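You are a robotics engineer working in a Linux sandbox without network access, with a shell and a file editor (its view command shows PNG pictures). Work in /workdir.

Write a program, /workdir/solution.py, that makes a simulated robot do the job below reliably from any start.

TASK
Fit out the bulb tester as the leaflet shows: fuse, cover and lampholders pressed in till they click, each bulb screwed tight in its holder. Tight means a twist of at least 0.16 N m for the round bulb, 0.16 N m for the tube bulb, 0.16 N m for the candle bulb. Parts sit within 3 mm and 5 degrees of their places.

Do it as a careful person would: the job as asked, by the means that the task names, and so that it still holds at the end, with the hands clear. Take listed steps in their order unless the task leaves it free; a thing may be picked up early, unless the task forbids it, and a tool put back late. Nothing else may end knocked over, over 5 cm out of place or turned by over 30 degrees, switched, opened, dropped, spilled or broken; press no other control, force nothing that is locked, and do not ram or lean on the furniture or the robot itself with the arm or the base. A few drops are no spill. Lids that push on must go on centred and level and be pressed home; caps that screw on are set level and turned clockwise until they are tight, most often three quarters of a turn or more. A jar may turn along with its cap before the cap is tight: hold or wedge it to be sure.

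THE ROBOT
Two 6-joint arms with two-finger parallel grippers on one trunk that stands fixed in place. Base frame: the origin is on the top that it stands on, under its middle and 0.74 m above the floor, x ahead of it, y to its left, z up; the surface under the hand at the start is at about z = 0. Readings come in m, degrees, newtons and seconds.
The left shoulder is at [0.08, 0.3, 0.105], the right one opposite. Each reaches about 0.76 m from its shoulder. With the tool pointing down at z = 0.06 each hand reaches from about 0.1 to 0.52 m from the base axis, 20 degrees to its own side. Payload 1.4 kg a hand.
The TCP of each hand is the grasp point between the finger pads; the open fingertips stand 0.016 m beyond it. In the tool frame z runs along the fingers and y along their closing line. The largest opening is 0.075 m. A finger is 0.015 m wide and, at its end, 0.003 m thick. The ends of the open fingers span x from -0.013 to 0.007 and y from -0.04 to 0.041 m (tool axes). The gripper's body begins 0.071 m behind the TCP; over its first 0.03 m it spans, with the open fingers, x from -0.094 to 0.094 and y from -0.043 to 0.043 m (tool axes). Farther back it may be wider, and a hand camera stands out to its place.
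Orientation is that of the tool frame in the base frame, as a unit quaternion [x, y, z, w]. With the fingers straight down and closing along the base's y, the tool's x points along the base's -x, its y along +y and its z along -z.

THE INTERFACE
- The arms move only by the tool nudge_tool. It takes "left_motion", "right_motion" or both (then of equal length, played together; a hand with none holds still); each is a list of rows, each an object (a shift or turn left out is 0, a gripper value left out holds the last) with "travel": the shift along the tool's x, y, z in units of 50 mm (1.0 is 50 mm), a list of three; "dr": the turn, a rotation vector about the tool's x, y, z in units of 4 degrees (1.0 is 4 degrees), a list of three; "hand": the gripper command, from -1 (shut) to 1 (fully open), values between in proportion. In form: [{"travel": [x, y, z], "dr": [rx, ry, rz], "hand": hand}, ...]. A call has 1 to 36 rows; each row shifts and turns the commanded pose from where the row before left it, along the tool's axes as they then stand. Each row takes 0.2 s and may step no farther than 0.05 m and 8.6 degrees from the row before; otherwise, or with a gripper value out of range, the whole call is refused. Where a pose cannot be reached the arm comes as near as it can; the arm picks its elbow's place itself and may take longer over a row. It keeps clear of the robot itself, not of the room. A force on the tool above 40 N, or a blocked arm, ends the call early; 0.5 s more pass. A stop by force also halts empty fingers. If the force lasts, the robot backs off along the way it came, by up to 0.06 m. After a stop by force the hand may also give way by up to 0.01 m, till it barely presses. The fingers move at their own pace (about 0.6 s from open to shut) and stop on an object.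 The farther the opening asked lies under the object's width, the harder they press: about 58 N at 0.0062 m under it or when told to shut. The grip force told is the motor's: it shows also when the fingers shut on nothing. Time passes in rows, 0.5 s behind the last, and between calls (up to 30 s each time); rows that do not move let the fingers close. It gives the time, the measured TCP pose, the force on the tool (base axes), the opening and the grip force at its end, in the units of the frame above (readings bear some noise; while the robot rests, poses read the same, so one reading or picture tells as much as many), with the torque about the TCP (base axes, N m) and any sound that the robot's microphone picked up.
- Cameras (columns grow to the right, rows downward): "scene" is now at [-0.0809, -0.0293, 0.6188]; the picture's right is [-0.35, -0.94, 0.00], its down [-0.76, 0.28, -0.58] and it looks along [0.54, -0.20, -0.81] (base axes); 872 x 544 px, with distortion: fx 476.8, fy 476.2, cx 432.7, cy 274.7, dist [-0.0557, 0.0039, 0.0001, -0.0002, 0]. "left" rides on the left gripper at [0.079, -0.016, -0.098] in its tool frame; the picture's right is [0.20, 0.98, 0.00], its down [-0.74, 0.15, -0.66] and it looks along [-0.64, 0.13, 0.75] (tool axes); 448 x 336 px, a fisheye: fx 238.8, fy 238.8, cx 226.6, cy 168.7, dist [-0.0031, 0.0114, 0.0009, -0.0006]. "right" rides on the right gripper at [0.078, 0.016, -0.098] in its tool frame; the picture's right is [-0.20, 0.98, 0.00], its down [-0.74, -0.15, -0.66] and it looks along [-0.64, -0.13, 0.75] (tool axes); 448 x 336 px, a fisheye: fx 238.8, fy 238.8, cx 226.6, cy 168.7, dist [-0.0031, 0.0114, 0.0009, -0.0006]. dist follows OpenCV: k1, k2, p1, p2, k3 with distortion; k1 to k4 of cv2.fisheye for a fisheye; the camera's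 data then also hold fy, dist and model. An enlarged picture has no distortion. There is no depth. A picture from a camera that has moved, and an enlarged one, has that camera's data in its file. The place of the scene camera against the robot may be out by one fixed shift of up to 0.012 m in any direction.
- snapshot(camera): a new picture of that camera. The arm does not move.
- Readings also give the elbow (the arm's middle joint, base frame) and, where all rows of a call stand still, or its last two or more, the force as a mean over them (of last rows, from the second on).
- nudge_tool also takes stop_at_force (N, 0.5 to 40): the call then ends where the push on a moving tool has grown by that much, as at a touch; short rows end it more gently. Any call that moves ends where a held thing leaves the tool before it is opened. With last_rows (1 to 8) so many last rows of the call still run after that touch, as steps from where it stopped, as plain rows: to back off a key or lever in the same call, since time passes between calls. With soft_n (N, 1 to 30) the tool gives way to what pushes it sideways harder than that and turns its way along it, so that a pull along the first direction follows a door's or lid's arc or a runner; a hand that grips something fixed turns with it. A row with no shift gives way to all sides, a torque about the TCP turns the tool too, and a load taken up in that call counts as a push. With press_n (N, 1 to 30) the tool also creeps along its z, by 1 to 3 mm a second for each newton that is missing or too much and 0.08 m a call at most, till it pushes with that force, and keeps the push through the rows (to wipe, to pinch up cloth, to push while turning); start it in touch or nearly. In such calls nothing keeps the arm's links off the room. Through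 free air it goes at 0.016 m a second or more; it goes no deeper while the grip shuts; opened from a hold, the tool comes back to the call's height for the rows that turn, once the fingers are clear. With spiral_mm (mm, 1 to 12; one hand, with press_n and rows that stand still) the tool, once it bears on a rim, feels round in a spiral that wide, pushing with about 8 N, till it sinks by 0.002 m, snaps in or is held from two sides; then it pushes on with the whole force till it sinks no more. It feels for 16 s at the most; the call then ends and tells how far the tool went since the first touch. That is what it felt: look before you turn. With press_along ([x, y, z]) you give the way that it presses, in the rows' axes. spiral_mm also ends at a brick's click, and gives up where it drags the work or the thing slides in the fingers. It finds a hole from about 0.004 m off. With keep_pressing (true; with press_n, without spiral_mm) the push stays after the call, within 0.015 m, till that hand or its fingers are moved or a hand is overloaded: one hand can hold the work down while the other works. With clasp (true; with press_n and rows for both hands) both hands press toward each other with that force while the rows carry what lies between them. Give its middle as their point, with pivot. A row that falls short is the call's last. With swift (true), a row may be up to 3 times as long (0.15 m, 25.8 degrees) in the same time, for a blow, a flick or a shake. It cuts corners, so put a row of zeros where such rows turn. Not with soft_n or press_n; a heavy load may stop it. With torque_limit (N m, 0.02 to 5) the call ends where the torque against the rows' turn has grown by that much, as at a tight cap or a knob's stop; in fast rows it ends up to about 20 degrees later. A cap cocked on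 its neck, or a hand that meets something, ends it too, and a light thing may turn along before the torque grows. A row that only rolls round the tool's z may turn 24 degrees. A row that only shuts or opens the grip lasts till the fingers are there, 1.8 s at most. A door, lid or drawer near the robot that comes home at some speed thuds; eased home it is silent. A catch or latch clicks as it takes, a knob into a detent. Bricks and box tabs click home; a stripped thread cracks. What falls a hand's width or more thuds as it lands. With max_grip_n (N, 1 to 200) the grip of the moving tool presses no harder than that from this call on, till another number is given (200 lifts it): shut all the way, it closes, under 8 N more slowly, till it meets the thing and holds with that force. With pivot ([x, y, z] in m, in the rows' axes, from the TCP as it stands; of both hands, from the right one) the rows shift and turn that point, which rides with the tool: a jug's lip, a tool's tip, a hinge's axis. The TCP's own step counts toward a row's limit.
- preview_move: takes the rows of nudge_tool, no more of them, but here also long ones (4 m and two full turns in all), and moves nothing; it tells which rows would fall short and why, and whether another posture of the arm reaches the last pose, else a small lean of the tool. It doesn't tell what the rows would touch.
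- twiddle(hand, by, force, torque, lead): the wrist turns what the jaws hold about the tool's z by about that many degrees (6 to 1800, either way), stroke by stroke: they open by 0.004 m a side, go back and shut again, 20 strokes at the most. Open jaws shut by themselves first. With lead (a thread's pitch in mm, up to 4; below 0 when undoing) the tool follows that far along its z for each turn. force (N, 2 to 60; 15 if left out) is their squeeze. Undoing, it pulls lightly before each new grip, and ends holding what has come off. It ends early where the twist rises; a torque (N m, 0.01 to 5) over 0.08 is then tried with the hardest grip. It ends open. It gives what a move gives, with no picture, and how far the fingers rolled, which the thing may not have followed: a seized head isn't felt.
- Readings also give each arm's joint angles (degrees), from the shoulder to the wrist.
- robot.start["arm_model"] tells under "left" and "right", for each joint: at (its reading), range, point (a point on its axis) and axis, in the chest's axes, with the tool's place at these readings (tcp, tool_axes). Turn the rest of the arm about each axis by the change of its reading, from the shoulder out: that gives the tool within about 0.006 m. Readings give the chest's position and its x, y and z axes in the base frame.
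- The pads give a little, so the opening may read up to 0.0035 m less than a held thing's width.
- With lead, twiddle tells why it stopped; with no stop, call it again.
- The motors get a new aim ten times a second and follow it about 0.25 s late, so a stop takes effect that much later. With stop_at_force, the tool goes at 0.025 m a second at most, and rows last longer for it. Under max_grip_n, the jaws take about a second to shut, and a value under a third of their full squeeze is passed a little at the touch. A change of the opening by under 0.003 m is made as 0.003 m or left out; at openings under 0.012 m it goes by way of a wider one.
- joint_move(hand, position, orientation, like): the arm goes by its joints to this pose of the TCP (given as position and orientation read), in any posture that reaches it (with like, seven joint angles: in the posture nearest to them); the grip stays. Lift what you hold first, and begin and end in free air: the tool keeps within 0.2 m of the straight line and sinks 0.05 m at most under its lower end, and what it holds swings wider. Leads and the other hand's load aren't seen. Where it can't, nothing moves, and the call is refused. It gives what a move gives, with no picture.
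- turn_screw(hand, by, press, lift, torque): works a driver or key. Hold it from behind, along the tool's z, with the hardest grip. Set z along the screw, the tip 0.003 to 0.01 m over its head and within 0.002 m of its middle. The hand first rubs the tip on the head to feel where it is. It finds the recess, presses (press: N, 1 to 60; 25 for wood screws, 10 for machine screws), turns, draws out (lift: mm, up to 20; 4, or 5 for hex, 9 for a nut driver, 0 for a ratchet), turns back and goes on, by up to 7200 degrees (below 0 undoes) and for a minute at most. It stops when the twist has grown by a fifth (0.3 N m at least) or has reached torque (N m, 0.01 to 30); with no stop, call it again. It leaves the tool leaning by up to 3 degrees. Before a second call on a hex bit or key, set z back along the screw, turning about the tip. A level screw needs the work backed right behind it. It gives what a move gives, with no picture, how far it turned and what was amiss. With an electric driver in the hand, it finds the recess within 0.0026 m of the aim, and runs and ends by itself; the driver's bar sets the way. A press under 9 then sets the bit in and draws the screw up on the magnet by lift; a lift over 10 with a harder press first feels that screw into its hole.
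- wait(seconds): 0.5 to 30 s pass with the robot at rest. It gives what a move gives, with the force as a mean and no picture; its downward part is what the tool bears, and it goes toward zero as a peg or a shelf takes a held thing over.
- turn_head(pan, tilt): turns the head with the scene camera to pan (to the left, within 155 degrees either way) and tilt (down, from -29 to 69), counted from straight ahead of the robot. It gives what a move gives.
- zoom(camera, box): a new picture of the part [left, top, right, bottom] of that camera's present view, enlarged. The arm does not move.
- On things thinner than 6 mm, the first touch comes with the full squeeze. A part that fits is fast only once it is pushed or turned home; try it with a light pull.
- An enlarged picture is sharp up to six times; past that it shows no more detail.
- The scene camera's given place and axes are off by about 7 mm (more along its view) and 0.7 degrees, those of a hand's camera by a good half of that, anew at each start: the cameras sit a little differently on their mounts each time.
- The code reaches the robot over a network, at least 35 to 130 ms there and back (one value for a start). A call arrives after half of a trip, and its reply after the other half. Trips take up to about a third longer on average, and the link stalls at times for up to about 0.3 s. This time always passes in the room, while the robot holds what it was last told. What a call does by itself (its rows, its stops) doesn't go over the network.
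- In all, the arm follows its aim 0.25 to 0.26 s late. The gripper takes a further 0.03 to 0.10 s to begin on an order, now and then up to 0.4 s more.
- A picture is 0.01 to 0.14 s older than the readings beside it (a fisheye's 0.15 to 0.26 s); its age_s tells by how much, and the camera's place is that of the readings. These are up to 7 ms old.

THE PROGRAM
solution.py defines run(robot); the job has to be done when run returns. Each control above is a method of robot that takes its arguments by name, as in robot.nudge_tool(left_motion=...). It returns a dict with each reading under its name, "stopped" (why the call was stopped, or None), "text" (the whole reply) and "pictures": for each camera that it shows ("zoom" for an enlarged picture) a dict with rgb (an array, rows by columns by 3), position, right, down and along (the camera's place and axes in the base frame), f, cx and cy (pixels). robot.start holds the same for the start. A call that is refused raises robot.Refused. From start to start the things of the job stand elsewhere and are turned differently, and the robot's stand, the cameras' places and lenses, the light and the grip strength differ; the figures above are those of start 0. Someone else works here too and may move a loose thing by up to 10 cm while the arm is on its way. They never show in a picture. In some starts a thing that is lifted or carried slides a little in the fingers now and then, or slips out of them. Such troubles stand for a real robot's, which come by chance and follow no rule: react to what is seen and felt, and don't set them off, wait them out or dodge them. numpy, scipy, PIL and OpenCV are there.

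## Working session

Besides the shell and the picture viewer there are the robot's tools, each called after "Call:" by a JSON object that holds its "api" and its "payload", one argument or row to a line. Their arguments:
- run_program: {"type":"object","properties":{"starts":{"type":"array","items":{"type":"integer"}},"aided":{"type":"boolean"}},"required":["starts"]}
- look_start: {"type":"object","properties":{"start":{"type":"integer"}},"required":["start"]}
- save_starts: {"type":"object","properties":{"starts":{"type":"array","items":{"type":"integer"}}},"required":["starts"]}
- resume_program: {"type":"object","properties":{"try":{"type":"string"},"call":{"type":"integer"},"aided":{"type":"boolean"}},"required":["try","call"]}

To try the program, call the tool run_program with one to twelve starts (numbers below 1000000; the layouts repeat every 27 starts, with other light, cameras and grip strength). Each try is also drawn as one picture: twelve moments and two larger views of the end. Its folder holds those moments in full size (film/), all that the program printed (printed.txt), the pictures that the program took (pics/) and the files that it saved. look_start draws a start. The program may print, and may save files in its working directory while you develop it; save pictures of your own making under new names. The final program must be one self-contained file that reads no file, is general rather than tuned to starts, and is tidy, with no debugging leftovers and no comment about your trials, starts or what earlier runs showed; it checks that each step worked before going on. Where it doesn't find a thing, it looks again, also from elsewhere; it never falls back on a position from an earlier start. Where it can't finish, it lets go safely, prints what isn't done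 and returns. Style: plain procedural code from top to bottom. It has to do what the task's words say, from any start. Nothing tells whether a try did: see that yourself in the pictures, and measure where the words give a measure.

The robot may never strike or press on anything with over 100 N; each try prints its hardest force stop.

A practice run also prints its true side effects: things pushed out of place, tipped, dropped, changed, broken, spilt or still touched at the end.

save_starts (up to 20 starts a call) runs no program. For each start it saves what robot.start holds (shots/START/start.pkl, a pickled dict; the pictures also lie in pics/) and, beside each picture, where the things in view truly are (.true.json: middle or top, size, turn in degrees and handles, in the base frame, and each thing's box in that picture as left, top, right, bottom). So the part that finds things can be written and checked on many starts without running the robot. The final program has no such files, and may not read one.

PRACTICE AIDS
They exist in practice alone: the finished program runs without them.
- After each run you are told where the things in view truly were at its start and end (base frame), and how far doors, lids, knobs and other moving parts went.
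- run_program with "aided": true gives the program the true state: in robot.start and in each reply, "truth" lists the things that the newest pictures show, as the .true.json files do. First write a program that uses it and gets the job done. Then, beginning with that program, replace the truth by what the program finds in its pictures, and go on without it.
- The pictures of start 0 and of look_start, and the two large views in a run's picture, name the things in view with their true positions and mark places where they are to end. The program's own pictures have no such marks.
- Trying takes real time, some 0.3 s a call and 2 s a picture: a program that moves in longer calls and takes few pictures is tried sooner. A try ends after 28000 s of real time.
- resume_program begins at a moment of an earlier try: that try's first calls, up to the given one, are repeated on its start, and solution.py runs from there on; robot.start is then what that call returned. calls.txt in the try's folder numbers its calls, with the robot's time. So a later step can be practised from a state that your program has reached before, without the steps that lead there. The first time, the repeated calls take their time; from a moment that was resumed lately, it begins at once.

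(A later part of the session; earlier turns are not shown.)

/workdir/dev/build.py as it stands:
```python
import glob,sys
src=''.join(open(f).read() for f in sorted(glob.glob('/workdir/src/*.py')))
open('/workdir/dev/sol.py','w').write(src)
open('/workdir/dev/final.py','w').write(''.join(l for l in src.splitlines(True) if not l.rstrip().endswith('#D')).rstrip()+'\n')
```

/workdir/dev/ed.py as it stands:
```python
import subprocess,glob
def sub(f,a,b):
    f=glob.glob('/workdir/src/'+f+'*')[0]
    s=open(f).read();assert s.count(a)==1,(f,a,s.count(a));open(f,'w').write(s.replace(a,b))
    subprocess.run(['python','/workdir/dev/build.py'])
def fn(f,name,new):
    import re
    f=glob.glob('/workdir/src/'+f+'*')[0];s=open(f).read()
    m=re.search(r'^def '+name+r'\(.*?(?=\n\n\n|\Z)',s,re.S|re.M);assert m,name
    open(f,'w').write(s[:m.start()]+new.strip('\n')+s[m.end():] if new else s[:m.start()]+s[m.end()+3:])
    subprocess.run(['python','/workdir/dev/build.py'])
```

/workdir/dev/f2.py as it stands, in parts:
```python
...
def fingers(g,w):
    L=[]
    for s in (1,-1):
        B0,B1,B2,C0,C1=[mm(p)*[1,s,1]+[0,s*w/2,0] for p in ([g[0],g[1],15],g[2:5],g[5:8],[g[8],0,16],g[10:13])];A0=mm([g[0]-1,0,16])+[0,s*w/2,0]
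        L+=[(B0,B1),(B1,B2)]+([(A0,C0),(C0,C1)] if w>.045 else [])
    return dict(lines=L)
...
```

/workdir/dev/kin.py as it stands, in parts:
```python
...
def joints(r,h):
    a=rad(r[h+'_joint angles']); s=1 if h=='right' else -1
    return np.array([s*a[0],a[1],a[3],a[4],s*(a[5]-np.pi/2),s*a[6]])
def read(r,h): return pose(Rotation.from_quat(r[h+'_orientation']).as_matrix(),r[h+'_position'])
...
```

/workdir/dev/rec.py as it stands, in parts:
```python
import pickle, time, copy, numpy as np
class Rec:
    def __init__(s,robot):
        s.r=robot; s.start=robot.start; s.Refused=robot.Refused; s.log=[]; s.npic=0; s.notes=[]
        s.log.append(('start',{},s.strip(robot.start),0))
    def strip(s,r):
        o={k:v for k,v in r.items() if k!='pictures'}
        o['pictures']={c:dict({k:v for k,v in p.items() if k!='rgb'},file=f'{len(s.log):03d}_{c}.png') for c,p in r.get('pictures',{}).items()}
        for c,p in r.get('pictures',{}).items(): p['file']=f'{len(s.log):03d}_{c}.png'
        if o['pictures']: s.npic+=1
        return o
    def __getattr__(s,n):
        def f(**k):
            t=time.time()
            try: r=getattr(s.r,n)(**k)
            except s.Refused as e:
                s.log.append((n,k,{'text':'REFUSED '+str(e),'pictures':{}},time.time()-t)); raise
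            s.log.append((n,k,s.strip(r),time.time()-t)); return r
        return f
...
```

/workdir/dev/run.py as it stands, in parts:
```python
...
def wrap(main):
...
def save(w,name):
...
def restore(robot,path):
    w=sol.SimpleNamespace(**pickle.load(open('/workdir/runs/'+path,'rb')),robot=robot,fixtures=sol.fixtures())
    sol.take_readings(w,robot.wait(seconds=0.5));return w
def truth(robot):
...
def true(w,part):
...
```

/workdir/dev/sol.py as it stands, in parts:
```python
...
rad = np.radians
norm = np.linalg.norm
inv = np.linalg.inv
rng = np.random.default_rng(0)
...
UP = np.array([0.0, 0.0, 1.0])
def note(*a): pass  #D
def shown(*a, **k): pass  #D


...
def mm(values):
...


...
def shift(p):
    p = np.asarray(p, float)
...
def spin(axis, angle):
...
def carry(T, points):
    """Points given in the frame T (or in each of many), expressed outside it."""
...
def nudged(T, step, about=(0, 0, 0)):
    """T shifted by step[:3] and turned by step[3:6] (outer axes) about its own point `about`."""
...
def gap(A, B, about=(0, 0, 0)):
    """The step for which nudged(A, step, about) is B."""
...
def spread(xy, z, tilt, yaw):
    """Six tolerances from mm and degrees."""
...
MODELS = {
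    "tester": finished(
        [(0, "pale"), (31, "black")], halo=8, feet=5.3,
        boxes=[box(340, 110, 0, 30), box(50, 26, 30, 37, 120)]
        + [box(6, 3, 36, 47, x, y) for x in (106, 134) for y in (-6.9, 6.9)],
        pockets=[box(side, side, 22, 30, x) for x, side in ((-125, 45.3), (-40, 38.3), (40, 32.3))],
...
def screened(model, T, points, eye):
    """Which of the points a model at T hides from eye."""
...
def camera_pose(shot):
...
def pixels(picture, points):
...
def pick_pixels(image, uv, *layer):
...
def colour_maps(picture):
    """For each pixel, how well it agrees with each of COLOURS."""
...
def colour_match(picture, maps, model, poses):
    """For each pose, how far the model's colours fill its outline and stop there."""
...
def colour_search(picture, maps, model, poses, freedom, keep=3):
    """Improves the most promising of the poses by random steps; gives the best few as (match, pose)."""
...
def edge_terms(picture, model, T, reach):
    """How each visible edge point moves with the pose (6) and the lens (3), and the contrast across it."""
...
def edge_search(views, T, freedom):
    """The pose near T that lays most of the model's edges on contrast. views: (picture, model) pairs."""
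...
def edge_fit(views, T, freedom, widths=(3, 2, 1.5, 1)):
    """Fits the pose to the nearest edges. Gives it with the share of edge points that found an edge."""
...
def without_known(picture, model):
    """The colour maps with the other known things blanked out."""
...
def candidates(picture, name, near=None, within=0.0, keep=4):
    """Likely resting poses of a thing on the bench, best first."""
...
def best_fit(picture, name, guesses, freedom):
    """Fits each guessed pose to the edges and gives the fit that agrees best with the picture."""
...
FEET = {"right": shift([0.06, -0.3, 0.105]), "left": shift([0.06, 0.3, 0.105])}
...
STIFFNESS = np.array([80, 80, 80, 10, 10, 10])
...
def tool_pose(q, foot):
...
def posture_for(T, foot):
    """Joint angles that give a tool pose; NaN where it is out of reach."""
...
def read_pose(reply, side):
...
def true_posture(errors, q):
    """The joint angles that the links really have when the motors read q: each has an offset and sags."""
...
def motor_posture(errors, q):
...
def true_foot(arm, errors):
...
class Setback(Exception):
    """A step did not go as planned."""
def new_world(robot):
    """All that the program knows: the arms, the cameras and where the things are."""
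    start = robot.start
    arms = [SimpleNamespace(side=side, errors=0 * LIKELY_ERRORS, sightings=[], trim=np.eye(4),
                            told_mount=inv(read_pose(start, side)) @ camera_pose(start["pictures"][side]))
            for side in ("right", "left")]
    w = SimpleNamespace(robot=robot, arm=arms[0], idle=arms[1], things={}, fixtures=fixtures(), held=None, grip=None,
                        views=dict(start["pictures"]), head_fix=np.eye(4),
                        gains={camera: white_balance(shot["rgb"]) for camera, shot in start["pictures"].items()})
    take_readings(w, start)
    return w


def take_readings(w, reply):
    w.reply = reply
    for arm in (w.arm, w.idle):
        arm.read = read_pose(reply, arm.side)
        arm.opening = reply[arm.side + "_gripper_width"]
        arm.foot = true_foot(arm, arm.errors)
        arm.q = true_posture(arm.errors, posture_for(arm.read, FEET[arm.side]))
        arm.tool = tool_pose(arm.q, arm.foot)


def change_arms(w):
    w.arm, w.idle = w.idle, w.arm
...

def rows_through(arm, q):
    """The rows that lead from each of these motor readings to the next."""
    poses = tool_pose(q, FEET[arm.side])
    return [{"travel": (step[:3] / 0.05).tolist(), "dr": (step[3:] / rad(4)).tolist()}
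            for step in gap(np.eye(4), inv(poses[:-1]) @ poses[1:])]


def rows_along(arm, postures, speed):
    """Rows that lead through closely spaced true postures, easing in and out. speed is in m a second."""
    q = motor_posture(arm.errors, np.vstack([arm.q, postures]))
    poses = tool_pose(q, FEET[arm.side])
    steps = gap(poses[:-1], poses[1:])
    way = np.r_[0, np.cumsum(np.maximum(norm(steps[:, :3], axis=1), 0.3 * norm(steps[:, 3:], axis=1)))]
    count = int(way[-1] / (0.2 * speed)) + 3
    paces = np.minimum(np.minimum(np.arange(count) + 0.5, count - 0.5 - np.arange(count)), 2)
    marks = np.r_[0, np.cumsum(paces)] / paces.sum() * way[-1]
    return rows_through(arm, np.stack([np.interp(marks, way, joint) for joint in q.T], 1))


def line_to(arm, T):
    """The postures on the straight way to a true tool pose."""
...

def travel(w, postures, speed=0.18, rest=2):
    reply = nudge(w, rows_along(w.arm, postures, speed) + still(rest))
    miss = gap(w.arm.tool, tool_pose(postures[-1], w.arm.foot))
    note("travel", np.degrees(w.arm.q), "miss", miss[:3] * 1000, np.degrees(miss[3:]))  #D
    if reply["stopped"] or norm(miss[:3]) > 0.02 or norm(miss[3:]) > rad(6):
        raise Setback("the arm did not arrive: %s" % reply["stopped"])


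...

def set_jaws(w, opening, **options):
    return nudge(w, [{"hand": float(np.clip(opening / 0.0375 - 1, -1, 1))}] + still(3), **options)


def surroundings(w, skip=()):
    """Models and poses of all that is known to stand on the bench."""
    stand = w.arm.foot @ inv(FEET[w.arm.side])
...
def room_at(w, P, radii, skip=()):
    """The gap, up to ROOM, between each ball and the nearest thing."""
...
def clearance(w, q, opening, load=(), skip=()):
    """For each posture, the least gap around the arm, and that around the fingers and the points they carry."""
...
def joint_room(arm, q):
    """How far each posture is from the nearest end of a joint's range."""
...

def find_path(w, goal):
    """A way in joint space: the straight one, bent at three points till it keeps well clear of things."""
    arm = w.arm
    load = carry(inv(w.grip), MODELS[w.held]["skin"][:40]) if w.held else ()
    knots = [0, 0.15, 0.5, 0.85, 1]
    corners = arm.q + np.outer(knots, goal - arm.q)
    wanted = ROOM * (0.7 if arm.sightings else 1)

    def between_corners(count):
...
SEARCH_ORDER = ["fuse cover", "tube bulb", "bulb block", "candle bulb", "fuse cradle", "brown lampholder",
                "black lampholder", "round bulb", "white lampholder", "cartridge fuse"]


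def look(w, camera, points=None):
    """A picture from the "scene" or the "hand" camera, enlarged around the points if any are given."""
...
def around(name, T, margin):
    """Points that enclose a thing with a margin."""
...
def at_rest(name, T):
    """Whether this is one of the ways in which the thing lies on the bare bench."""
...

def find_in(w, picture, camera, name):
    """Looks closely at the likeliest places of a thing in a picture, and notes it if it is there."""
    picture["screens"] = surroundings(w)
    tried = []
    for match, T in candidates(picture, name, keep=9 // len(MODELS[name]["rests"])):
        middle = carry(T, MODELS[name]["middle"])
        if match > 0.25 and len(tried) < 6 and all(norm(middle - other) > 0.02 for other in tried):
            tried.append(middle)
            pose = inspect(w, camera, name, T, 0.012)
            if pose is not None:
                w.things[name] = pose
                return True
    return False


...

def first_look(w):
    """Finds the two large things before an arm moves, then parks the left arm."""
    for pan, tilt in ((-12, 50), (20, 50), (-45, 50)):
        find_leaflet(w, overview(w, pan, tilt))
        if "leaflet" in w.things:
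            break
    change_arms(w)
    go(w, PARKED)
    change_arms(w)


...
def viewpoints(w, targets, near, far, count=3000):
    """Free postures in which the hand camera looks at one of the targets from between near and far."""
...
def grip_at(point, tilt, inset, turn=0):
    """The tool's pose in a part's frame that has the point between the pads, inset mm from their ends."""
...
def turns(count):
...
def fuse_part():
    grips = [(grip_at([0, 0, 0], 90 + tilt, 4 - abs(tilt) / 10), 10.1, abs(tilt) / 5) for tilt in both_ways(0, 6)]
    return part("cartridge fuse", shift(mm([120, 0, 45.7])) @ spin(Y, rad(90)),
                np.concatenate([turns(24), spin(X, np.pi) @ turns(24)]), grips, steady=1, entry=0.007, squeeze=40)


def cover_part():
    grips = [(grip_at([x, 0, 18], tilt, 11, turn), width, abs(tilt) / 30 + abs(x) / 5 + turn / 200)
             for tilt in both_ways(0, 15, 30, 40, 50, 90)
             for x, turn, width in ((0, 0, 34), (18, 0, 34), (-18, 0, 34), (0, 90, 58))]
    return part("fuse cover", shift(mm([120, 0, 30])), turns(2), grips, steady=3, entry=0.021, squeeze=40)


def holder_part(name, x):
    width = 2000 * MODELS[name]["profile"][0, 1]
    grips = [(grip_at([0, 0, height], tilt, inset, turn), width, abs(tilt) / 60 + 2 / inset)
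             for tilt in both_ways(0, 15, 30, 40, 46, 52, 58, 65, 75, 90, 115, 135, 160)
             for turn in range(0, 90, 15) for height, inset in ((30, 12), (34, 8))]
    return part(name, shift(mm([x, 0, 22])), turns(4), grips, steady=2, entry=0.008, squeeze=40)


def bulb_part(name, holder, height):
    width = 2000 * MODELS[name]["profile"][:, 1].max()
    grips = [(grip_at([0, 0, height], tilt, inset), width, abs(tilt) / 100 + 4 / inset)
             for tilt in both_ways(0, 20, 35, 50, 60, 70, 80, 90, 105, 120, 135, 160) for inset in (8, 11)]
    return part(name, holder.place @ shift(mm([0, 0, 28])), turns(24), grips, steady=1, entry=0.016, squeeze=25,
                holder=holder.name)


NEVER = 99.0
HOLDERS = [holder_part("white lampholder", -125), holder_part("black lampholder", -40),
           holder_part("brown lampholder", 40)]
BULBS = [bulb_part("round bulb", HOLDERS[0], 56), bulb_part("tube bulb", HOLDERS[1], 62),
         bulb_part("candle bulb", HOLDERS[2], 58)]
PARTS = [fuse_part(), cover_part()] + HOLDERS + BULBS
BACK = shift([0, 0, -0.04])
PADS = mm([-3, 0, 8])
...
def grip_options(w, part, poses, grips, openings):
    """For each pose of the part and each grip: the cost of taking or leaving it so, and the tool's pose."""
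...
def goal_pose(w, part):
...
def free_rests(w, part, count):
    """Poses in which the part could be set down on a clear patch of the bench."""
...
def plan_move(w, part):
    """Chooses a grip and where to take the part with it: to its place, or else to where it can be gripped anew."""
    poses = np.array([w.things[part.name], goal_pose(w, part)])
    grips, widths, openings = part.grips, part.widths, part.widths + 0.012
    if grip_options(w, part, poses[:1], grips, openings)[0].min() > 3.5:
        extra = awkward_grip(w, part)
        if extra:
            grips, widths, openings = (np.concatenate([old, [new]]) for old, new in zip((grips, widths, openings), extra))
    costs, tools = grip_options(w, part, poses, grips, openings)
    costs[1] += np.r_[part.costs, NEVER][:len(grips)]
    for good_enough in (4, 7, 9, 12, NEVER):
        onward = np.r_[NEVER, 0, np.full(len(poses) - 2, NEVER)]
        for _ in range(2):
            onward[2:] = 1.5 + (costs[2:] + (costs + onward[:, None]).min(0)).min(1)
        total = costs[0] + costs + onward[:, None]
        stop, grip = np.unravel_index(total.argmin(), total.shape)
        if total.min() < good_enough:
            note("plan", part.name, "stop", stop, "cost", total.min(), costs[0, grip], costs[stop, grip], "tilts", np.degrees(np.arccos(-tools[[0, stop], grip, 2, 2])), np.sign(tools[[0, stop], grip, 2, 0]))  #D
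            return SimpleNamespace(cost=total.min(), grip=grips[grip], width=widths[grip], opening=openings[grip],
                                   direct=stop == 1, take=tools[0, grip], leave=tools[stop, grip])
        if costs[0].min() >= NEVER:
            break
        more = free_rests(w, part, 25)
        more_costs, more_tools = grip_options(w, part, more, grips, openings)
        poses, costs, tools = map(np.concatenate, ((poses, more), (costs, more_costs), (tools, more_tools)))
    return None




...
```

```bash
cd /workdir/dev; python - <<'E'
from ed import *
# ---- motion: keep track of the aim
sub('d','''sightings=[], trim=np.eye(4),
''','''sightings=[], trim=np.eye(4),
                            aim=posture_for(read_pose(start, side), FEET[side]),
''')
sub('d','''views=dict(start["pictures"]), head_fix=np.eye(4),''','''done=[], heard="", views=dict(start["pictures"]), head_fix=np.eye(4),''')
fn('d','take_readings','''
def take_readings(w, reply):
    w.reply = reply
    w.heard += str(reply.get("heard") or "")
    for arm in (w.arm, w.idle):
        arm.read = posture_for(read_pose(reply, arm.side), FEET[arm.side])
        arm.opening = reply[arm.side + "_gripper_width"]
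        arm.foot = true_foot(arm, arm.errors)
        arm.q = true_posture(arm.errors, arm.read)
        arm.tool = tool_pose(arm.q, arm.foot)
''')
fn('d','nudge','''
def nudge(w, aims, **options):
    """Gives the joints these aims, one a row."""
    arm = w.arm
    for first in range(0, len(aims), 36):
        poses = tool_pose(np.vstack([arm.aim, aims[first:first + 36]]), FEET[arm.side])
        rows = [{"travel": (step[:3] / 0.05).tolist(), "dr": (step[3:] / rad(4)).tolist()}
                for step in gap(np.eye(4), inv(poses[:-1]) @ poses[1:]).round(8)]
        take_readings(w, w.robot.nudge_tool(**{arm.side + "_motion": rows}, **options))
        arm.aim = aims[first + len(rows) - 1]
        if options or w.reply["stopped"] or "heard" in w.reply["text"] or "reach" in w.reply["text"]: note("  nudge", options, "F", np.array(w.reply["right_force"]), "M", np.array(w.reply["right_wrist_torque"]), "open", w.arm.opening * 1000, w.reply["right_finger_force"], [t for t in w.reply["text"].splitlines() if not t.startswith(("left_", "right_", "time", "chest", "head", "right joints"))])  #D
        if w.reply["stopped"] or "out of reach" in w.reply["text"]:
            arm.aim = arm.read
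            break
    if w.held and arm.opening < 0.004:
        raise Setback("the %s slipped out of the fingers" % w.held)
''')
fn('d','still','')
fn('d','rows_through','')
fn('d','rows_along','''
def aims_along(arm, postures, speed, rest):
    """Aims that lead through closely spaced true postures, easing in and out, and then rest for some rows."""
    q = motor_posture(arm.errors, np.vstack([arm.q, postures])) + arm.aim - arm.read
    poses = tool_pose(q, FEET[arm.side])
    steps = gap(poses[:-1], poses[1:])
    way = np.r_[0, np.cumsum(np.maximum(norm(steps[:, :3], axis=1), 0.3 * norm(steps[:, 3:], axis=1)))]
    count = int(way[-1] / (0.2 * speed)) + 3
    paces = np.minimum(np.minimum(np.arange(count) + 0.5, count - 0.5 - np.arange(count)), 2)
    marks = np.r_[np.cumsum(paces) / paces.sum(), np.ones(rest)] * way[-1]
    return np.stack([np.interp(marks, way, joint) for joint in q.T], 1)
''')
fn('d','travel','''
def travel(w, postures, speed=0.18, rest=2):
    nudge(w, aims_along(w.arm, postures, speed, rest))
    miss = gap(w.arm.tool, tool_pose(postures[-1], w.arm.foot)); note("travel", np.degrees(w.arm.q), "miss", miss[:3] * 1000, np.degrees(miss[3:]))  #D
    if w.reply["stopped"]:
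        raise Setback("the arm was stopped: " + w.reply["stopped"])
''')
fn('d','slide','''
def slide(w, T, rest=1):
    travel(w, line_to(w.arm, T), 0.08, rest)
''')
fn('d','settle','''
def settle(w, T, within):
    """Brings the soft arm to a pose by correcting what is left of the way a few times. Height counts half."""
    for _ in range(4):
        miss = gap(w.arm.tool, T)
        if norm(miss[:3] * [1, 1, 0.5]) < within and norm(miss[3:]) < 12 * within:
            return
        slide(w, T, rest=2)
    if norm(gap(w.arm.tool, T)[:3]) > 0.005 + within:
        raise Setback("something is in the hand's way")


def relax(w):
    """Takes all strain off the joints."""
    nudge(w, np.linspace(w.arm.aim, w.arm.read, int(np.abs(w.arm.aim - w.arm.read).sum() / rad(5)) + 3))
''')
fn('d','set_jaws','''
def set_jaws(w, opening, **options):
    rows = [{"hand": float(np.clip(opening / 0.0375 - 1, -1, 1))}] + [{"travel": [0, 0, 0]}] * 2
    take_readings(w, w.robot.nudge_tool(**{w.arm.side + "_motion": rows}, **options))
    if options: note("  jaws", w.arm.opening * 1000, w.reply["right_finger_force"], w.reply["stopped"])  #D
''')
fn('d','go','''
def go(w, goal, rest=1):
    """Moves through free air to a posture."""
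    arm = w.arm
    if joint_room(arm, goal) < -rad(1):
        raise Setback("out of reach")
    for _ in range(3):
        travel(w, find_path(w, goal), rest=rest)
        if np.abs(arm.q - goal).max() < rad(2.5):
            arm.aim = arm.read + np.clip(arm.aim - arm.read, -rad(0.8), rad(0.8))
            return
    raise Setback("the arm did not arrive")
''')
sub('d','''def find_path''','''def find_path''')
# ---- looking
fn('e','inspect','''
def resting_fit(picture, name, T, doubt):
    middle = MODELS[name]["middle"]
    guesses = [pose for match, pose in candidates(picture, name, carry(T, middle), doubt, keep=2)[:8] if match > 0.2]
    fit = best_fit(picture, name, [T] + guesses, spread(2, 0.4, 0.4, 6))
    turned = nudged(fit["pose"], np.outer(rad([0, -30, -15, 15, 30, 45]), [0, 0, 0, 0, 0, 1]), middle)
    return best_fit(picture, name, turned, spread(0.7, 0.4, 0.4, 5))


def free_fit(picture, name, T):
    """Fits a thing that lies about where T appears, but at any height and any tilt."""
    model, count = MODELS[name], 3000
    middle = carry(T, model["middle"])
    ray = picture["pose"][:3, 3] - middle
    places = middle + np.outer(rng.uniform(0.005, 0.075, count) - middle[Z], ray / ray[Z])
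    poses = shift(places + rng.normal(size=(count, 3)) * model["reach"] / 6)
    poses[:, :3, :3] = Rotation.random(count, rng).as_matrix()
    guesses = colour_search(picture, without_known(picture, model), model, poses @ shift(-model["middle"]),
                            spread(3, 3, 10, 10), 6)
    fit = best_fit(picture, name, [T, T] + [pose for _, pose in guesses], spread(3, 3, 6, 6))
    fit = best_fit(picture, name, fit["pose"] @ spin(Z, rad(np.arange(-30, 60, 15))), spread(3, 3, 6, 6))
    return best_fit(picture, name, [fit["pose"]] * 2, spread(3, 3, 3, 3))


def inspect(w, camera, name, T, any_pose=True):
    """Takes a close look for a thing near T. Gives its pose, or None if it isn't there."""
    picture = look(w, camera, around(name, T, 0.022))
    if at_rest(name, T):
        fit = resting_fit(picture, name, T, 0.012)
    else:
        fit = best_fit(picture, name, [T] * 3, spread(2, 2, 3, 3))
    if any_pose and fit["share"] < 0.78:
        free = free_fit(picture, name, fit["pose"])
        clear = carry(free["pose"], MODELS[name]["skin"])[:, Z].min() > -0.008
        if clear and free["share"] > max(0.7, fit["share"] + 0.08) and free["count"] > max(60, fit["count"]):
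            note("FREE FIT", fit["share"], fit["count"], carry(free["pose"], MODELS[name]["middle"]) * 1000, free["pose"][2, 2])  #D
            fit = free
    note("inspect", camera, name, fit["match"], fit["share"], fit["count"])  #D
    share, count = (0.55, 30) if fit["match"] > 0.42 else (0.75, 80)
    return fit["pose"] if fit["share"] > share and fit["count"] > count else None
''')
fn('e','find_in','''
def find_in(w, picture, camera, name):
    """Looks closely at the likeliest places of a thing in a picture, and notes it if it is there."""
    picture["screens"] = surroundings(w)
    tried = []
    for match, T in candidates(picture, name, keep=9 // len(MODELS[name]["rests"])):
        middle = carry(T, MODELS[name]["middle"])
        if match > 0.25 and len(tried) < 5 and all(norm(middle - other) > 0.02 for other in tried):
            tried.append(middle)
            pose = inspect(w, camera, name, T, any_pose=name not in FURNITURE)
            if pose is not None:
                w.things[name] = pose
                return
''')
sub('e','''"cartridge fuse"]
''','''"cartridge fuse"]
FURNITURE = ["tester", "leaflet", "bulb block", "fuse cradle"]
''')
sub('e','''def first_look''','''def check_things(w):
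    """Looks for the loose things that the head camera should see but doesn't. Tells whether one has moved."""
    picture, moved = look(w, "scene"), False
    for name in [name for name in SEARCH_ORDER if name in w.things and name not in w.done]:
        model, T = MODELS[name], w.things[name]
        uv = pixels(picture, around(name, T, 0.01))
        hidden = pick_pixels(np.pad(picture["masked"][1:-1, 1:-1], 1, constant_values=1), uv).mean() > 0.1
        if at_rest(name, T) and not hidden and colour_match(picture, colour_maps(picture), model, T[None])[0] < 0.3:
            pose = inspect(w, "scene", name, T, any_pose=False)
            if pose is None or norm(gap(T, pose, model["middle"])[:3]) > 0.008:
                note("MOVED", name)  #D
                del w.things[name]
                find_in(w, picture, "scene", name)
                moved = True
    return moved


def search_by_hand(w, name):
    """Looks with the hand camera where the head can't: behind the things that stand on the bench, then all over."""
    eye = camera_pose(w.views["scene"])[:3, 3]
    places = rng.uniform([0, -0.8, 0.005], [0.7, 0.3, 0.005], (6000, 3))
    places = places[(room_at(w, places, 0.002) > 0) & (norm(places - w.arm.foot[:3, 3], axis=1) < 0.72)]
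    worth = 1.0 + 15 * np.any([screened(model, T, places, eye) for model, T in surroundings(w)], axis=0)
    worth *= np.exp(-norm(places - w.things["tester"][:3, 3], axis=1) / 0.15)
    options = viewpoints(w, places, 0.2, 0.3)[:150]
    in_view = []
    for camera in tool_pose(options, w.arm.foot) @ w.arm.told_mount:
        x, y, z = carry(inv(camera), places).T
        seen = (np.abs(x) < 0.6 * z) & (np.abs(y + 0.2 * z) < 0.35 * z) & (z < 0.4)
        for model, T in surroundings(w):
            seen[seen] = ~screened(model, T, places[seen], camera[:3, 3])
        in_view.append(seen)
    for _ in range(8):
        if name not in w.things:
            best = (in_view @ worth).argmax()
            worth[in_view[best]] /= 5
            go(w, options[best], rest=4)
            find_in(w, look(w, "hand"), "hand", name)


def first_look''')
# ---- parts
sub('f','steady=1, entry=0.007, squeeze=40)','steady=1, entry=0.007,\n                seat=0, squeeze=45, mate="tester")')
sub('f','steady=3, entry=0.021, squeeze=40)','steady=3, entry=0.021, seat=0, squeeze=45,\n                mate="tester")')
sub('f','steady=2, entry=0.008, squeeze=40)','steady=2, entry=0.008, seat=0.006, squeeze=45,\n                mate="tester")')
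sub('f','''shift(mm([0, 0, 28])), turns(24), grips, steady=1, entry=0.016, squeeze=25,
                holder=holder.name)''','''shift(mm([0, 0, 27])), turns(24), grips, steady=1, entry=0.017, seat=0.01,
                squeeze=32, mate=holder.name, waist=height)''')
E
cat > ../src/g_handling.py <<'E'


# ---------------------------------------------------------------- taking and carrying a part

def nearest_twin(part, T, like):
    options = T @ part.twins
    return options[norm(gap(like, options)[:, 3:], axis=1).argmin()]


def raised(T, height):
    return shift(height * UP) @ T


def held_pose(w):
    return w.arm.tool @ inv(w.grip)


def reach_for(w, part):
    """Brings the open hand before the part and checks that it and its neighbours are still where they were."""
    for _ in range(4):
        known, move = w.things[part.name], plan_move(w, part)
        if w.arm.opening > move.opening + 0.002:
            set_jaws(w, move.opening)
        go(w, posture_for(move.take @ BACK, w.arm.foot))
        set_jaws(w, move.opening)
        others_moved = check_things(w)
        seen = inspect(w, "hand", part.name, known)
        if seen is None:
            w.things.pop(part.name, None)
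            raise Setback("the %s is not where it was" % part.name)
        seen = w.things[part.name] = nearest_twin(part, seen, known)
        change = gap(known, seen, MODELS[part.name]["middle"])
        note("hand sees", part.name, change[:3] * 1000, np.degrees(change[3:]))  #D
        if not others_moved and norm(change[:3]) < 0.006 and norm(change[3:]) < rad(8):
            move.take = seen @ inv(known) @ move.take
            return move
    raise Setback("the %s does not keep still" % part.name)


def take(w, part):
    move = reach_for(w, part)
    settle(w, move.take @ shift(BACK[:3, 3] * 0.6), 0.0018)
    settle(w, move.take, 0.0012)
    set_jaws(w, 0, max_grip_n=part.squeeze)
    if abs(w.arm.opening + 0.001 - move.width) > 0.005:
        raise Setback("the grip on the %s missed" % part.name)
    centred = w.arm.tool @ shift((inv(w.arm.tool) @ move.take)[:3, 3] * [0, 1, 0])
    w.held, w.grip = part.name, inv(w.things.pop(part.name)) @ centred
    return move


def measure_grip(w, pictures):
    """Fits how the held part sits in the fingers. Gives how far that is from what was thought."""
    model, freedom = MODELS[w.held], np.r_[mm([1.5, 0.5, 1.5]), rad([2, 4, 2])]
    views = [(dict(p, pose=inv(p["tool"]) @ p["pose"], screens=[(m, inv(p["tool"]) @ T) for m, T in p["screens"]]),
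              model) for p in pictures]
    best = dict(share=0, count=0)
    for slip in rad([0, 0, 0, -10, 10, -20, 20, -35, 35, -50, 50, -70, 70]):
        T = shift(PADS) @ spin(Y, slip) @ shift(-PADS) @ inv(w.grip)
        if slip:
            T = edge_search(views, T, 2.5 * freedom)
        fit = edge_fit(views, edge_search(views, T, freedom), freedom)
        best = max(best, fit, key=lambda fit: fit["share"] * min(fit["count"], 50))
        if slip and best["share"] > 0.8:
            break
    if best["share"] < 0.6 or best["count"] < 25:
        raise Setback("can't see how the %s sits in the fingers" % w.held)
    for p, m in views: edge_terms(p, m, best["pose"], 1); shown(p, "held %.2f %d" % (best["share"], best["count"]))  #D
    d = gap(inv(w.grip), best["pose"], carry(w.grip, PADS)); note("held", best["share"], best["count"], d[:3] * 1000, np.degrees(d[3:]))  #D
    change, w.grip = norm(gap(inv(w.grip), best["pose"])[:3]), inv(best["pose"])
    return change


def lower_onto(w, T):
    """Lowers the held part with a few newtons at most, steering it over the pose T."""
    arm, goal, stuck = w.arm, T @ w.grip, 0
    while stuck < 2:
        height = gap(goal, arm.tool)[Z]
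        strain = gap(*tool_pose(np.array([arm.read, arm.aim]), arm.foot))[:3]
        step = np.clip(strain + gap(arm.tool, raised(goal, height - 0.0045))[:3], -0.01, 0.01) - strain
        slide(w, shift(arm.tool[:3, 3] + step - goal[:3, 3]) @ goal)
        stuck += strain[Z] < -0.003 and height - gap(goal, arm.tool)[Z] < 0.001 or height < -0.01
        note("   lower", gap(goal, arm.tool)[:3] * 1000, "strain", (strain + step) * 1000, "F", np.array(w.reply["right_force"]))  #D


def let_go(w, opening):
    relax(w)
    w.things[w.held], w.held = held_pose(w), None
    away = w.arm.tool @ BACK
    set_jaws(w, opening)
    slide(w, raised(away, 0.003))


def set_down(w, part, rests):
    """Sets the held part down in the first of the resting poses if it can, else in the handiest of them."""
    opening = w.arm.opening + 0.012
    costs, tools = grip_options(w, part, rests, w.grip[None], np.array([opening]))
    best = 0 if costs[0, 0] < NEVER else costs.argmin()
    if costs[best, 0] >= NEVER:
        raise Setback("no place to set the %s down" % part.name)
    go(w, posture_for(raised(tools[best, 0], 0.022), w.arm.foot))
    slide(w, raised(tools[best, 0], 0.006))
    lower_onto(w, tools[best, 0] @ inv(w.grip))
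    let_go(w, opening)
    w.things[part.name] = rests[best]


def bring(w, part):
    """Takes the part and holds it over its place; on the way it is set down and gripped anew as often as needed."""
    for _ in range(5):
        move = take(w, part)
        slide(w, raised(move.take, 0.025), rest=2)
        measure_grip(w, [look(w, "hand", around(part.name, held_pose(w), 0.012))])
        costs, tools = grip_options(w, part, goal_pose(w, part)[None], w.grip[None], np.array([move.opening]))
        if move.rest is None and costs[0, 0] < NEVER:
            go(w, posture_for(raised(tools[0, 0], part.entry + 0.015), w.arm.foot))
            return tools[0, 0] @ inv(w.grip)
        rests = free_rests(w, part, 40)
        set_down(w, part, rests if move.rest is None else np.concatenate([[move.rest], rests]))
    raise Setback("no grip brings the %s to its place" % part.name)


# ---------------------------------------------------------------- setting a part in and pressing it home

def set_trim(w, trim):
    w.arm.trim = trim
    take_readings(w, w.reply)


def trim_arm(w, picture, name):
    """Takes out what is left of the arm's error in this posture, by where a fixed thing appears to the hand."""
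    views, T = [(picture, MODELS[name])], w.things[name]
    fit = edge_fit(views, edge_search(views, T, spread(1, 1, 0.2, 0.2)), spread(1.2, 1.2, 0.3, 0.3))
    shown(picture, "trim %.2f %d" % (fit["share"], fit["count"]))  #D
    d = gap(w.arm.tool, T @ inv(fit["pose"]) @ w.arm.tool); note("trim", fit["share"], fit["count"], d[:3] * 1000, np.degrees(d[3:]))  #D
    if fit["share"] > 0.6 and fit["count"] > 40:
        change = T @ inv(fit["pose"])
        set_trim(w, change @ w.arm.trim)
        picture.update(pose=change @ picture["pose"], tool=change @ picture["tool"])


def line_up(w, part, goal):
    """Holds the part straight over its place, as both cameras see it."""
    for height in part.entry + mm([11, 9, 9]):
        settle(w, raised(goal, height) @ w.grip, 0.0025)
        close = look(w, "hand", np.vstack([around(part.name, held_pose(w), 0.015), around(part.name, goal, 0.03)]))
        trim_arm(w, close, part.mate)
        if measure_grip(w, [close, look(w, "scene", around(part.name, held_pose(w), 0.01))]) < 0.002:
            break
    settle(w, raised(goal, part.entry + 0.005) @ w.grip, 0.0008)


def bends_for(arm, forces):
    """How far the aim of each soft joint must lie past it for the pads to exert these forces."""
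    levers = gap(arm.tool, tool_pose(arm.q + 1e-6 * np.eye(6), arm.foot), PADS)[:, :3] / 1e-6
    return forces @ levers.T / STIFFNESS


def push(w, forces):
    """Exerts these forces one after the other, and then none."""
    aims = np.vstack([w.arm.aim, w.arm.read + bends_for(w.arm, forces), w.arm.read])
    nudge(w, np.vstack([np.linspace(a, b, int(np.abs(b - a).sum() / rad(5)) + 2)[1:] for a, b in zip(aims, aims[1:])]))


def wiggle(w):
    a = np.linspace(0, 4 * np.pi, 24)
    push(w, np.c_[3.5 * np.sin(a / 4) * np.cos(a), 3.5 * np.sin(a / 4) * np.sin(a), 0 * a - 4])


def press_home(w):
    """Presses the held part down, harder each time, till it clicks or the wrist can't bear more."""
    for force in (12, 20, 28, 35):
        bends = bends_for(w.arm, -force * UP)
        if "snap" not in w.heard and np.abs(bends).max() < rad(20) and joint_room(w.arm, w.arm.q + bends) > 0:
            push(w, np.outer([0.3, 0.6, 1, 1, 1, 1, 0.5], -force * UP))
            note("press", force, w.heard, w.arm.tool[2, 3] * 1000)  #D
    return "snap" in w.heard


def set_in(w, part):
    """Brings the part and lowers it into its place. All but a bulb are pressed as well."""
    goal = bring(w, part)
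    for _ in range(3):
        line_up(w, part, goal)
        lower_onto(w, goal)
        if gap(goal, held_pose(w))[Z] > part.seat + (part.entry - part.seat) * 0.3 + 0.0008:
            wiggle(w)
            note("WIGGLED", gap(goal, held_pose(w))[:3] * 1000)  #D
        if part not in BULBS:
            press_home(w)
        note("set in", part.name, gap(goal, held_pose(w))[:3] * 1000)  #D
        if "snap" in w.heard or gap(goal, held_pose(w))[Z] < min(part.seat + 0.003, part.entry - 0.0015):
            let_go(w, w.arm.opening + 0.012)
            return
        slide(w, raised(goal, part.entry + 0.015) @ w.grip)
    raise Setback("the %s does not go in" % part.name)


def in_place(w, part, slack):
    """Whether the part is known to stand in its place, or at most slack above it."""
    goal = goal_pose(w, part)
    miss = gap(goal, nearest_twin(part, w.things[part.name], goal))
    return norm(miss[:2]) < 0.003 + slack / 5 and -0.004 < miss[Z] < 0.003 + slack and norm(miss[3:5]) < rad(12)


def click_in(w, part):
    if not in_place(w, part, part.seat):
        set_in(w, part)
    if "snap" not in w.heard:
        move = take(w, part)
        if not press_home(w):
            raise Setback("the %s does not click" % part.name)
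        let_go(w, move.opening)


# ---------------------------------------------------------------- screwing a bulb in

def plan_stroke(w, part, opening):
    """The longest clockwise sweep of tool poses about the bulb's axis; the hand leans only where that gains much."""
    loose, best = raised(goal_pose(w, part), part.seat), []
    for tilt in (0, -10, 10, -20, 20, -30, 30):
        tools = loose @ spin(Z, -rad(np.arange(0, 720, 5))) @ grip_at([0, 0, part.waist], tilt, 11)
        q = posture_for(tools, w.arm.foot)
        free = joint_room(w.arm, q) > rad(2.5)
        if free.any():
            free[free] = clearance(w, q[free], opening, skip=[part.name]).min(1) > 0.008
            sweep = max(np.split(tools, np.flatnonzero(~free)), key=len)[1:]
            best = sweep if len(sweep) > 1.15 * len(best) else best
    if len(best) < 8:
        raise Setback("no room to turn the " + part.name)
    note("stroke", 5 * len(best), np.degrees(np.arccos(-best[0][2, 2])))  #D
    return best


def plan_way_in(w, sweep, opening):
    """A pose of the sweep at which the open fingers can come round the bulb, and the pose to come from."""
    ways = shift(mm([[0, 0, -55], [0, 0, -40], [-30, 0, -35], [-38, 0, -15], [-42, 0, 0]]))
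    stations = (sweep[:, None] @ ways).reshape(-1, 4, 4)
    q = posture_for(stations, w.arm.foot)
    room = np.minimum(joint_room(w.arm, q) - rad(2), rad(4)) / 4
    room[room > 0] = np.minimum(room[room > 0], clearance(w, q[room > 0], opening).min(1))
    best = (room - 2e-5 * np.arange(len(room))).argmax()
    note("way in", best // len(ways), best % len(ways), room[best] * 1000)  #D
    return best // len(ways), stations[best]


def swing(w, sweep, index):
    """Turns the open hand about the bulb to that pose of the sweep."""
    now = norm(gap(w.arm.tool, sweep)[:, 3:], axis=1).argmin()
    if now != index:
        travel(w, posture_for(sweep[np.linspace(now, index, abs(now - index) + 1).astype(int)], w.arm.foot), 0.2)
    settle(w, sweep[index], 0.0012)


def twist(w):
    return w.reply[w.arm.side + "_wrist_torque"][Z]


def tighten(w, part):
    """Turns on in small steps. Tells whether the twist rose to well over what is asked, friction allowed for."""
    axis, twists = shift(goal_pose(w, part)[:3, 3]), []
    for _ in range(14):
        T = axis @ spin(Z, -rad(2.5)) @ inv(axis) @ w.arm.tool
        if joint_room(w.arm, posture_for(T, w.arm.foot) + w.arm.aim - w.arm.read) < 0:
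            break
        slide(w, T, rest=2)
        twists.append(twist(w))
        if min(twists[-2:]) > 2.5 * TIGHT and len(twists) > 1 or len(twists) > 3 and max(twists) < TIGHT:
            break
    note("twists", np.array(twists))  #D
    return len(twists) > 1 and min(twists[-2:]) > 2.5 * TIGHT


def look_at_bulb(w, part):
    """Measures by the hand camera how high the bulb stands over its seat."""
    trim_arm(w, look(w, "hand", around(part.mate, w.things[part.mate], 0.06)), "tester")
    seen = inspect(w, "hand", part.name, w.things.pop(part.name))
    if seen is not None:
        w.things[part.name] = seen
    if seen is None or not in_place(w, part, part.entry - 0.003):
        raise Setback("the %s is not in its holder" % part.name)
    note("bulb at", gap(goal_pose(w, part), seen)[:3] * 1000, np.degrees(np.arccos(seen[2, 2])))  #D
    return gap(goal_pose(w, part), seen)[Z]


def screw_in(w, part):
    if not in_place(w, part, part.entry - 0.003):
        set_in(w, part)
    opening = part.widths[0] + 0.016
    sweep = plan_stroke(w, part, opening)
    index, station = plan_way_in(w, sweep, opening)
    set_jaws(w, opening)
    go(w, posture_for(station, w.arm.foot), rest=3)
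    height = np.clip(look_at_bulb(w, part), 0, part.seat)
    settle(w, sweep[index], 0.002)
    tight, turned = False, 0
    while not tight and turned < 1800:
        stroke = raised(sweep, height - part.seat)
        swing(w, stroke, 0)
        set_jaws(w, 0, max_grip_n=part.squeeze)
        start = w.arm.tool
        nudge(w, aims_along(w.arm, posture_for(raised(stroke, -0.005), w.arm.foot), 0.18, 0), torque_limit=0.22)
        tight = bool(w.reply["stopped"]) and tighten(w, part)
        turned += 5 * max(norm(gap(w.arm.tool, sweep)[:, 3:], axis=1).argmin(), 12)
        height = max(height + min(gap(start, w.arm.tool)[Z], 0), 0)
        note("screw", turned, height * 1000, tight, [(t["centre"][2], t["yaw"], t["tilt"]) for t in w.reply.get("truth") or [] if t["name"] == part.name])  #D
        relax(w)
        set_jaws(w, opening)
    swing(w, raised(sweep, height - part.seat), index)
    settle(w, station, 0.004)
    w.things[part.name] = raised(goal_pose(w, part), height)
    if look_at_bulb(w, part) > 0.004 or not tight:
        raise Setback("the %s does not screw home" % part.name)
E
python - <<'E'
from ed import *
sub('f','''            return SimpleNamespace(cost=total.min(), grip=grips[grip], width=widths[grip], opening=openings[grip],
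                                   direct=stop == 1, take=tools[0, grip], leave=tools[stop, grip])''','''            return SimpleNamespace(take=tools[0, grip], width=widths[grip], opening=openings[grip],
                                   rest=None if stop == 1 else poses[stop])''')
sub('f','''(tools, more_tools)))
    return None''','''(tools, more_tools)))
    raise Setback("no way to grip the " + part.name)''')
sub('f','NEVER = 99.0\n','NEVER = 99.0\nTIGHT = 0.16\n')
sub('g','part not in BULBS','part.mate == "tester"')
s=open('run.py').read()
s=s.replace("    sol.take_readings(w,robot.wait(seconds=0.5));return w","    w.heard='';w.done=getattr(w,'done',[]);sol.take_readings(w,robot.wait(seconds=0.5))\n    for a in (w.arm,w.idle):a.aim=a.read if not hasattr(a,'aim') or abs(a.aim-a.read).max()>.1 else a.aim\n    return w")
open('run.py','w').write(s)
E
cd ..; cat > solution.py <<'E'
import sys; sys.path.insert(0,'/workdir/dev')
from run import *
from sol import *
import sol
def main(robot):
    w=restore(robot,'021_start8/state_f.pkl')
    for p in PARTS[:5]: w.done.append(p.name);w.things[p.name]=goal_pose(w,p)
    for k,part in enumerate(BULBS):
        screw_in(w,part);w.done.append(part.name);true(w,part);set_trim(w,np.eye(4));save(w,'b%d'%k)
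run=wrap(main)
E
```

```text
(no output)
```

Call:
{"api": "resume_program", "payload": {
  "try": "021_start8",
  "call": 311,
  "aided": true
}}

```text
start 8: the program ran to its end; ended at 1131 s after 240 calls; force stops 0; side effects: none; picture: runs/025_start8/film.png
truly, at the start (base frame, m): white lampholder middle [0.339, -0.226, 0.022], turned -58.0 degrees; round bulb middle [0.225, -0.36, 0.019], turned 173.0 degrees; black lampholder middle [0.161, -0.044, 0.022], turned 178.0 degrees; tube bulb middle [0.475, -0.523, 0.014], turned -76.0 degrees; brown lampholder middle [0.233, 0.141, 0.015], turned 65.0 degrees; candle bulb middle [0.17, -0.21, 0.017], turned 154.0 degrees; cartridge fuse middle [0.348, -0.307, 0.005], turned -63.0 degrees; fuse cover middle [0.197, -0.109, 0.014], turned 59.0 degrees; bulb block middle [0.509, -0.396, 0.012], turned -45.0 degrees; fuse cradle middle [0.566, -0.325, 0.012], turned -45.0 degrees; leaflet middle [0.608, -0.019, 0.133], turned -50.0 degrees
truly, at the end (base frame, m): white lampholder middle [0.293, -0.025, 0.05], turned 44.0 degrees; round bulb middle [0.293, -0.025, 0.095], turned 59.0 degrees; black lampholder middle [0.353, -0.085, 0.05], turned 44.0 degrees; tube bulb middle [0.353, -0.084, 0.101], turned 75.0 degrees; brown lampholder middle [0.41, -0.141, 0.05], turned -137.0 degrees; candle bulb middle [0.41, -0.141, 0.105], turned 104.0 degrees; fuse cover middle [0.467, -0.198, 0.05], turned -45.0 degrees; leaflet middle [0.608, -0.019, 0.133], turned -50.0 degrees; fuse cradle middle [0.566, -0.325, 0.012], turned -45.0 degrees; bulb block middle [0.509, -0.396, 0.012], turned -45.0 degrees
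```

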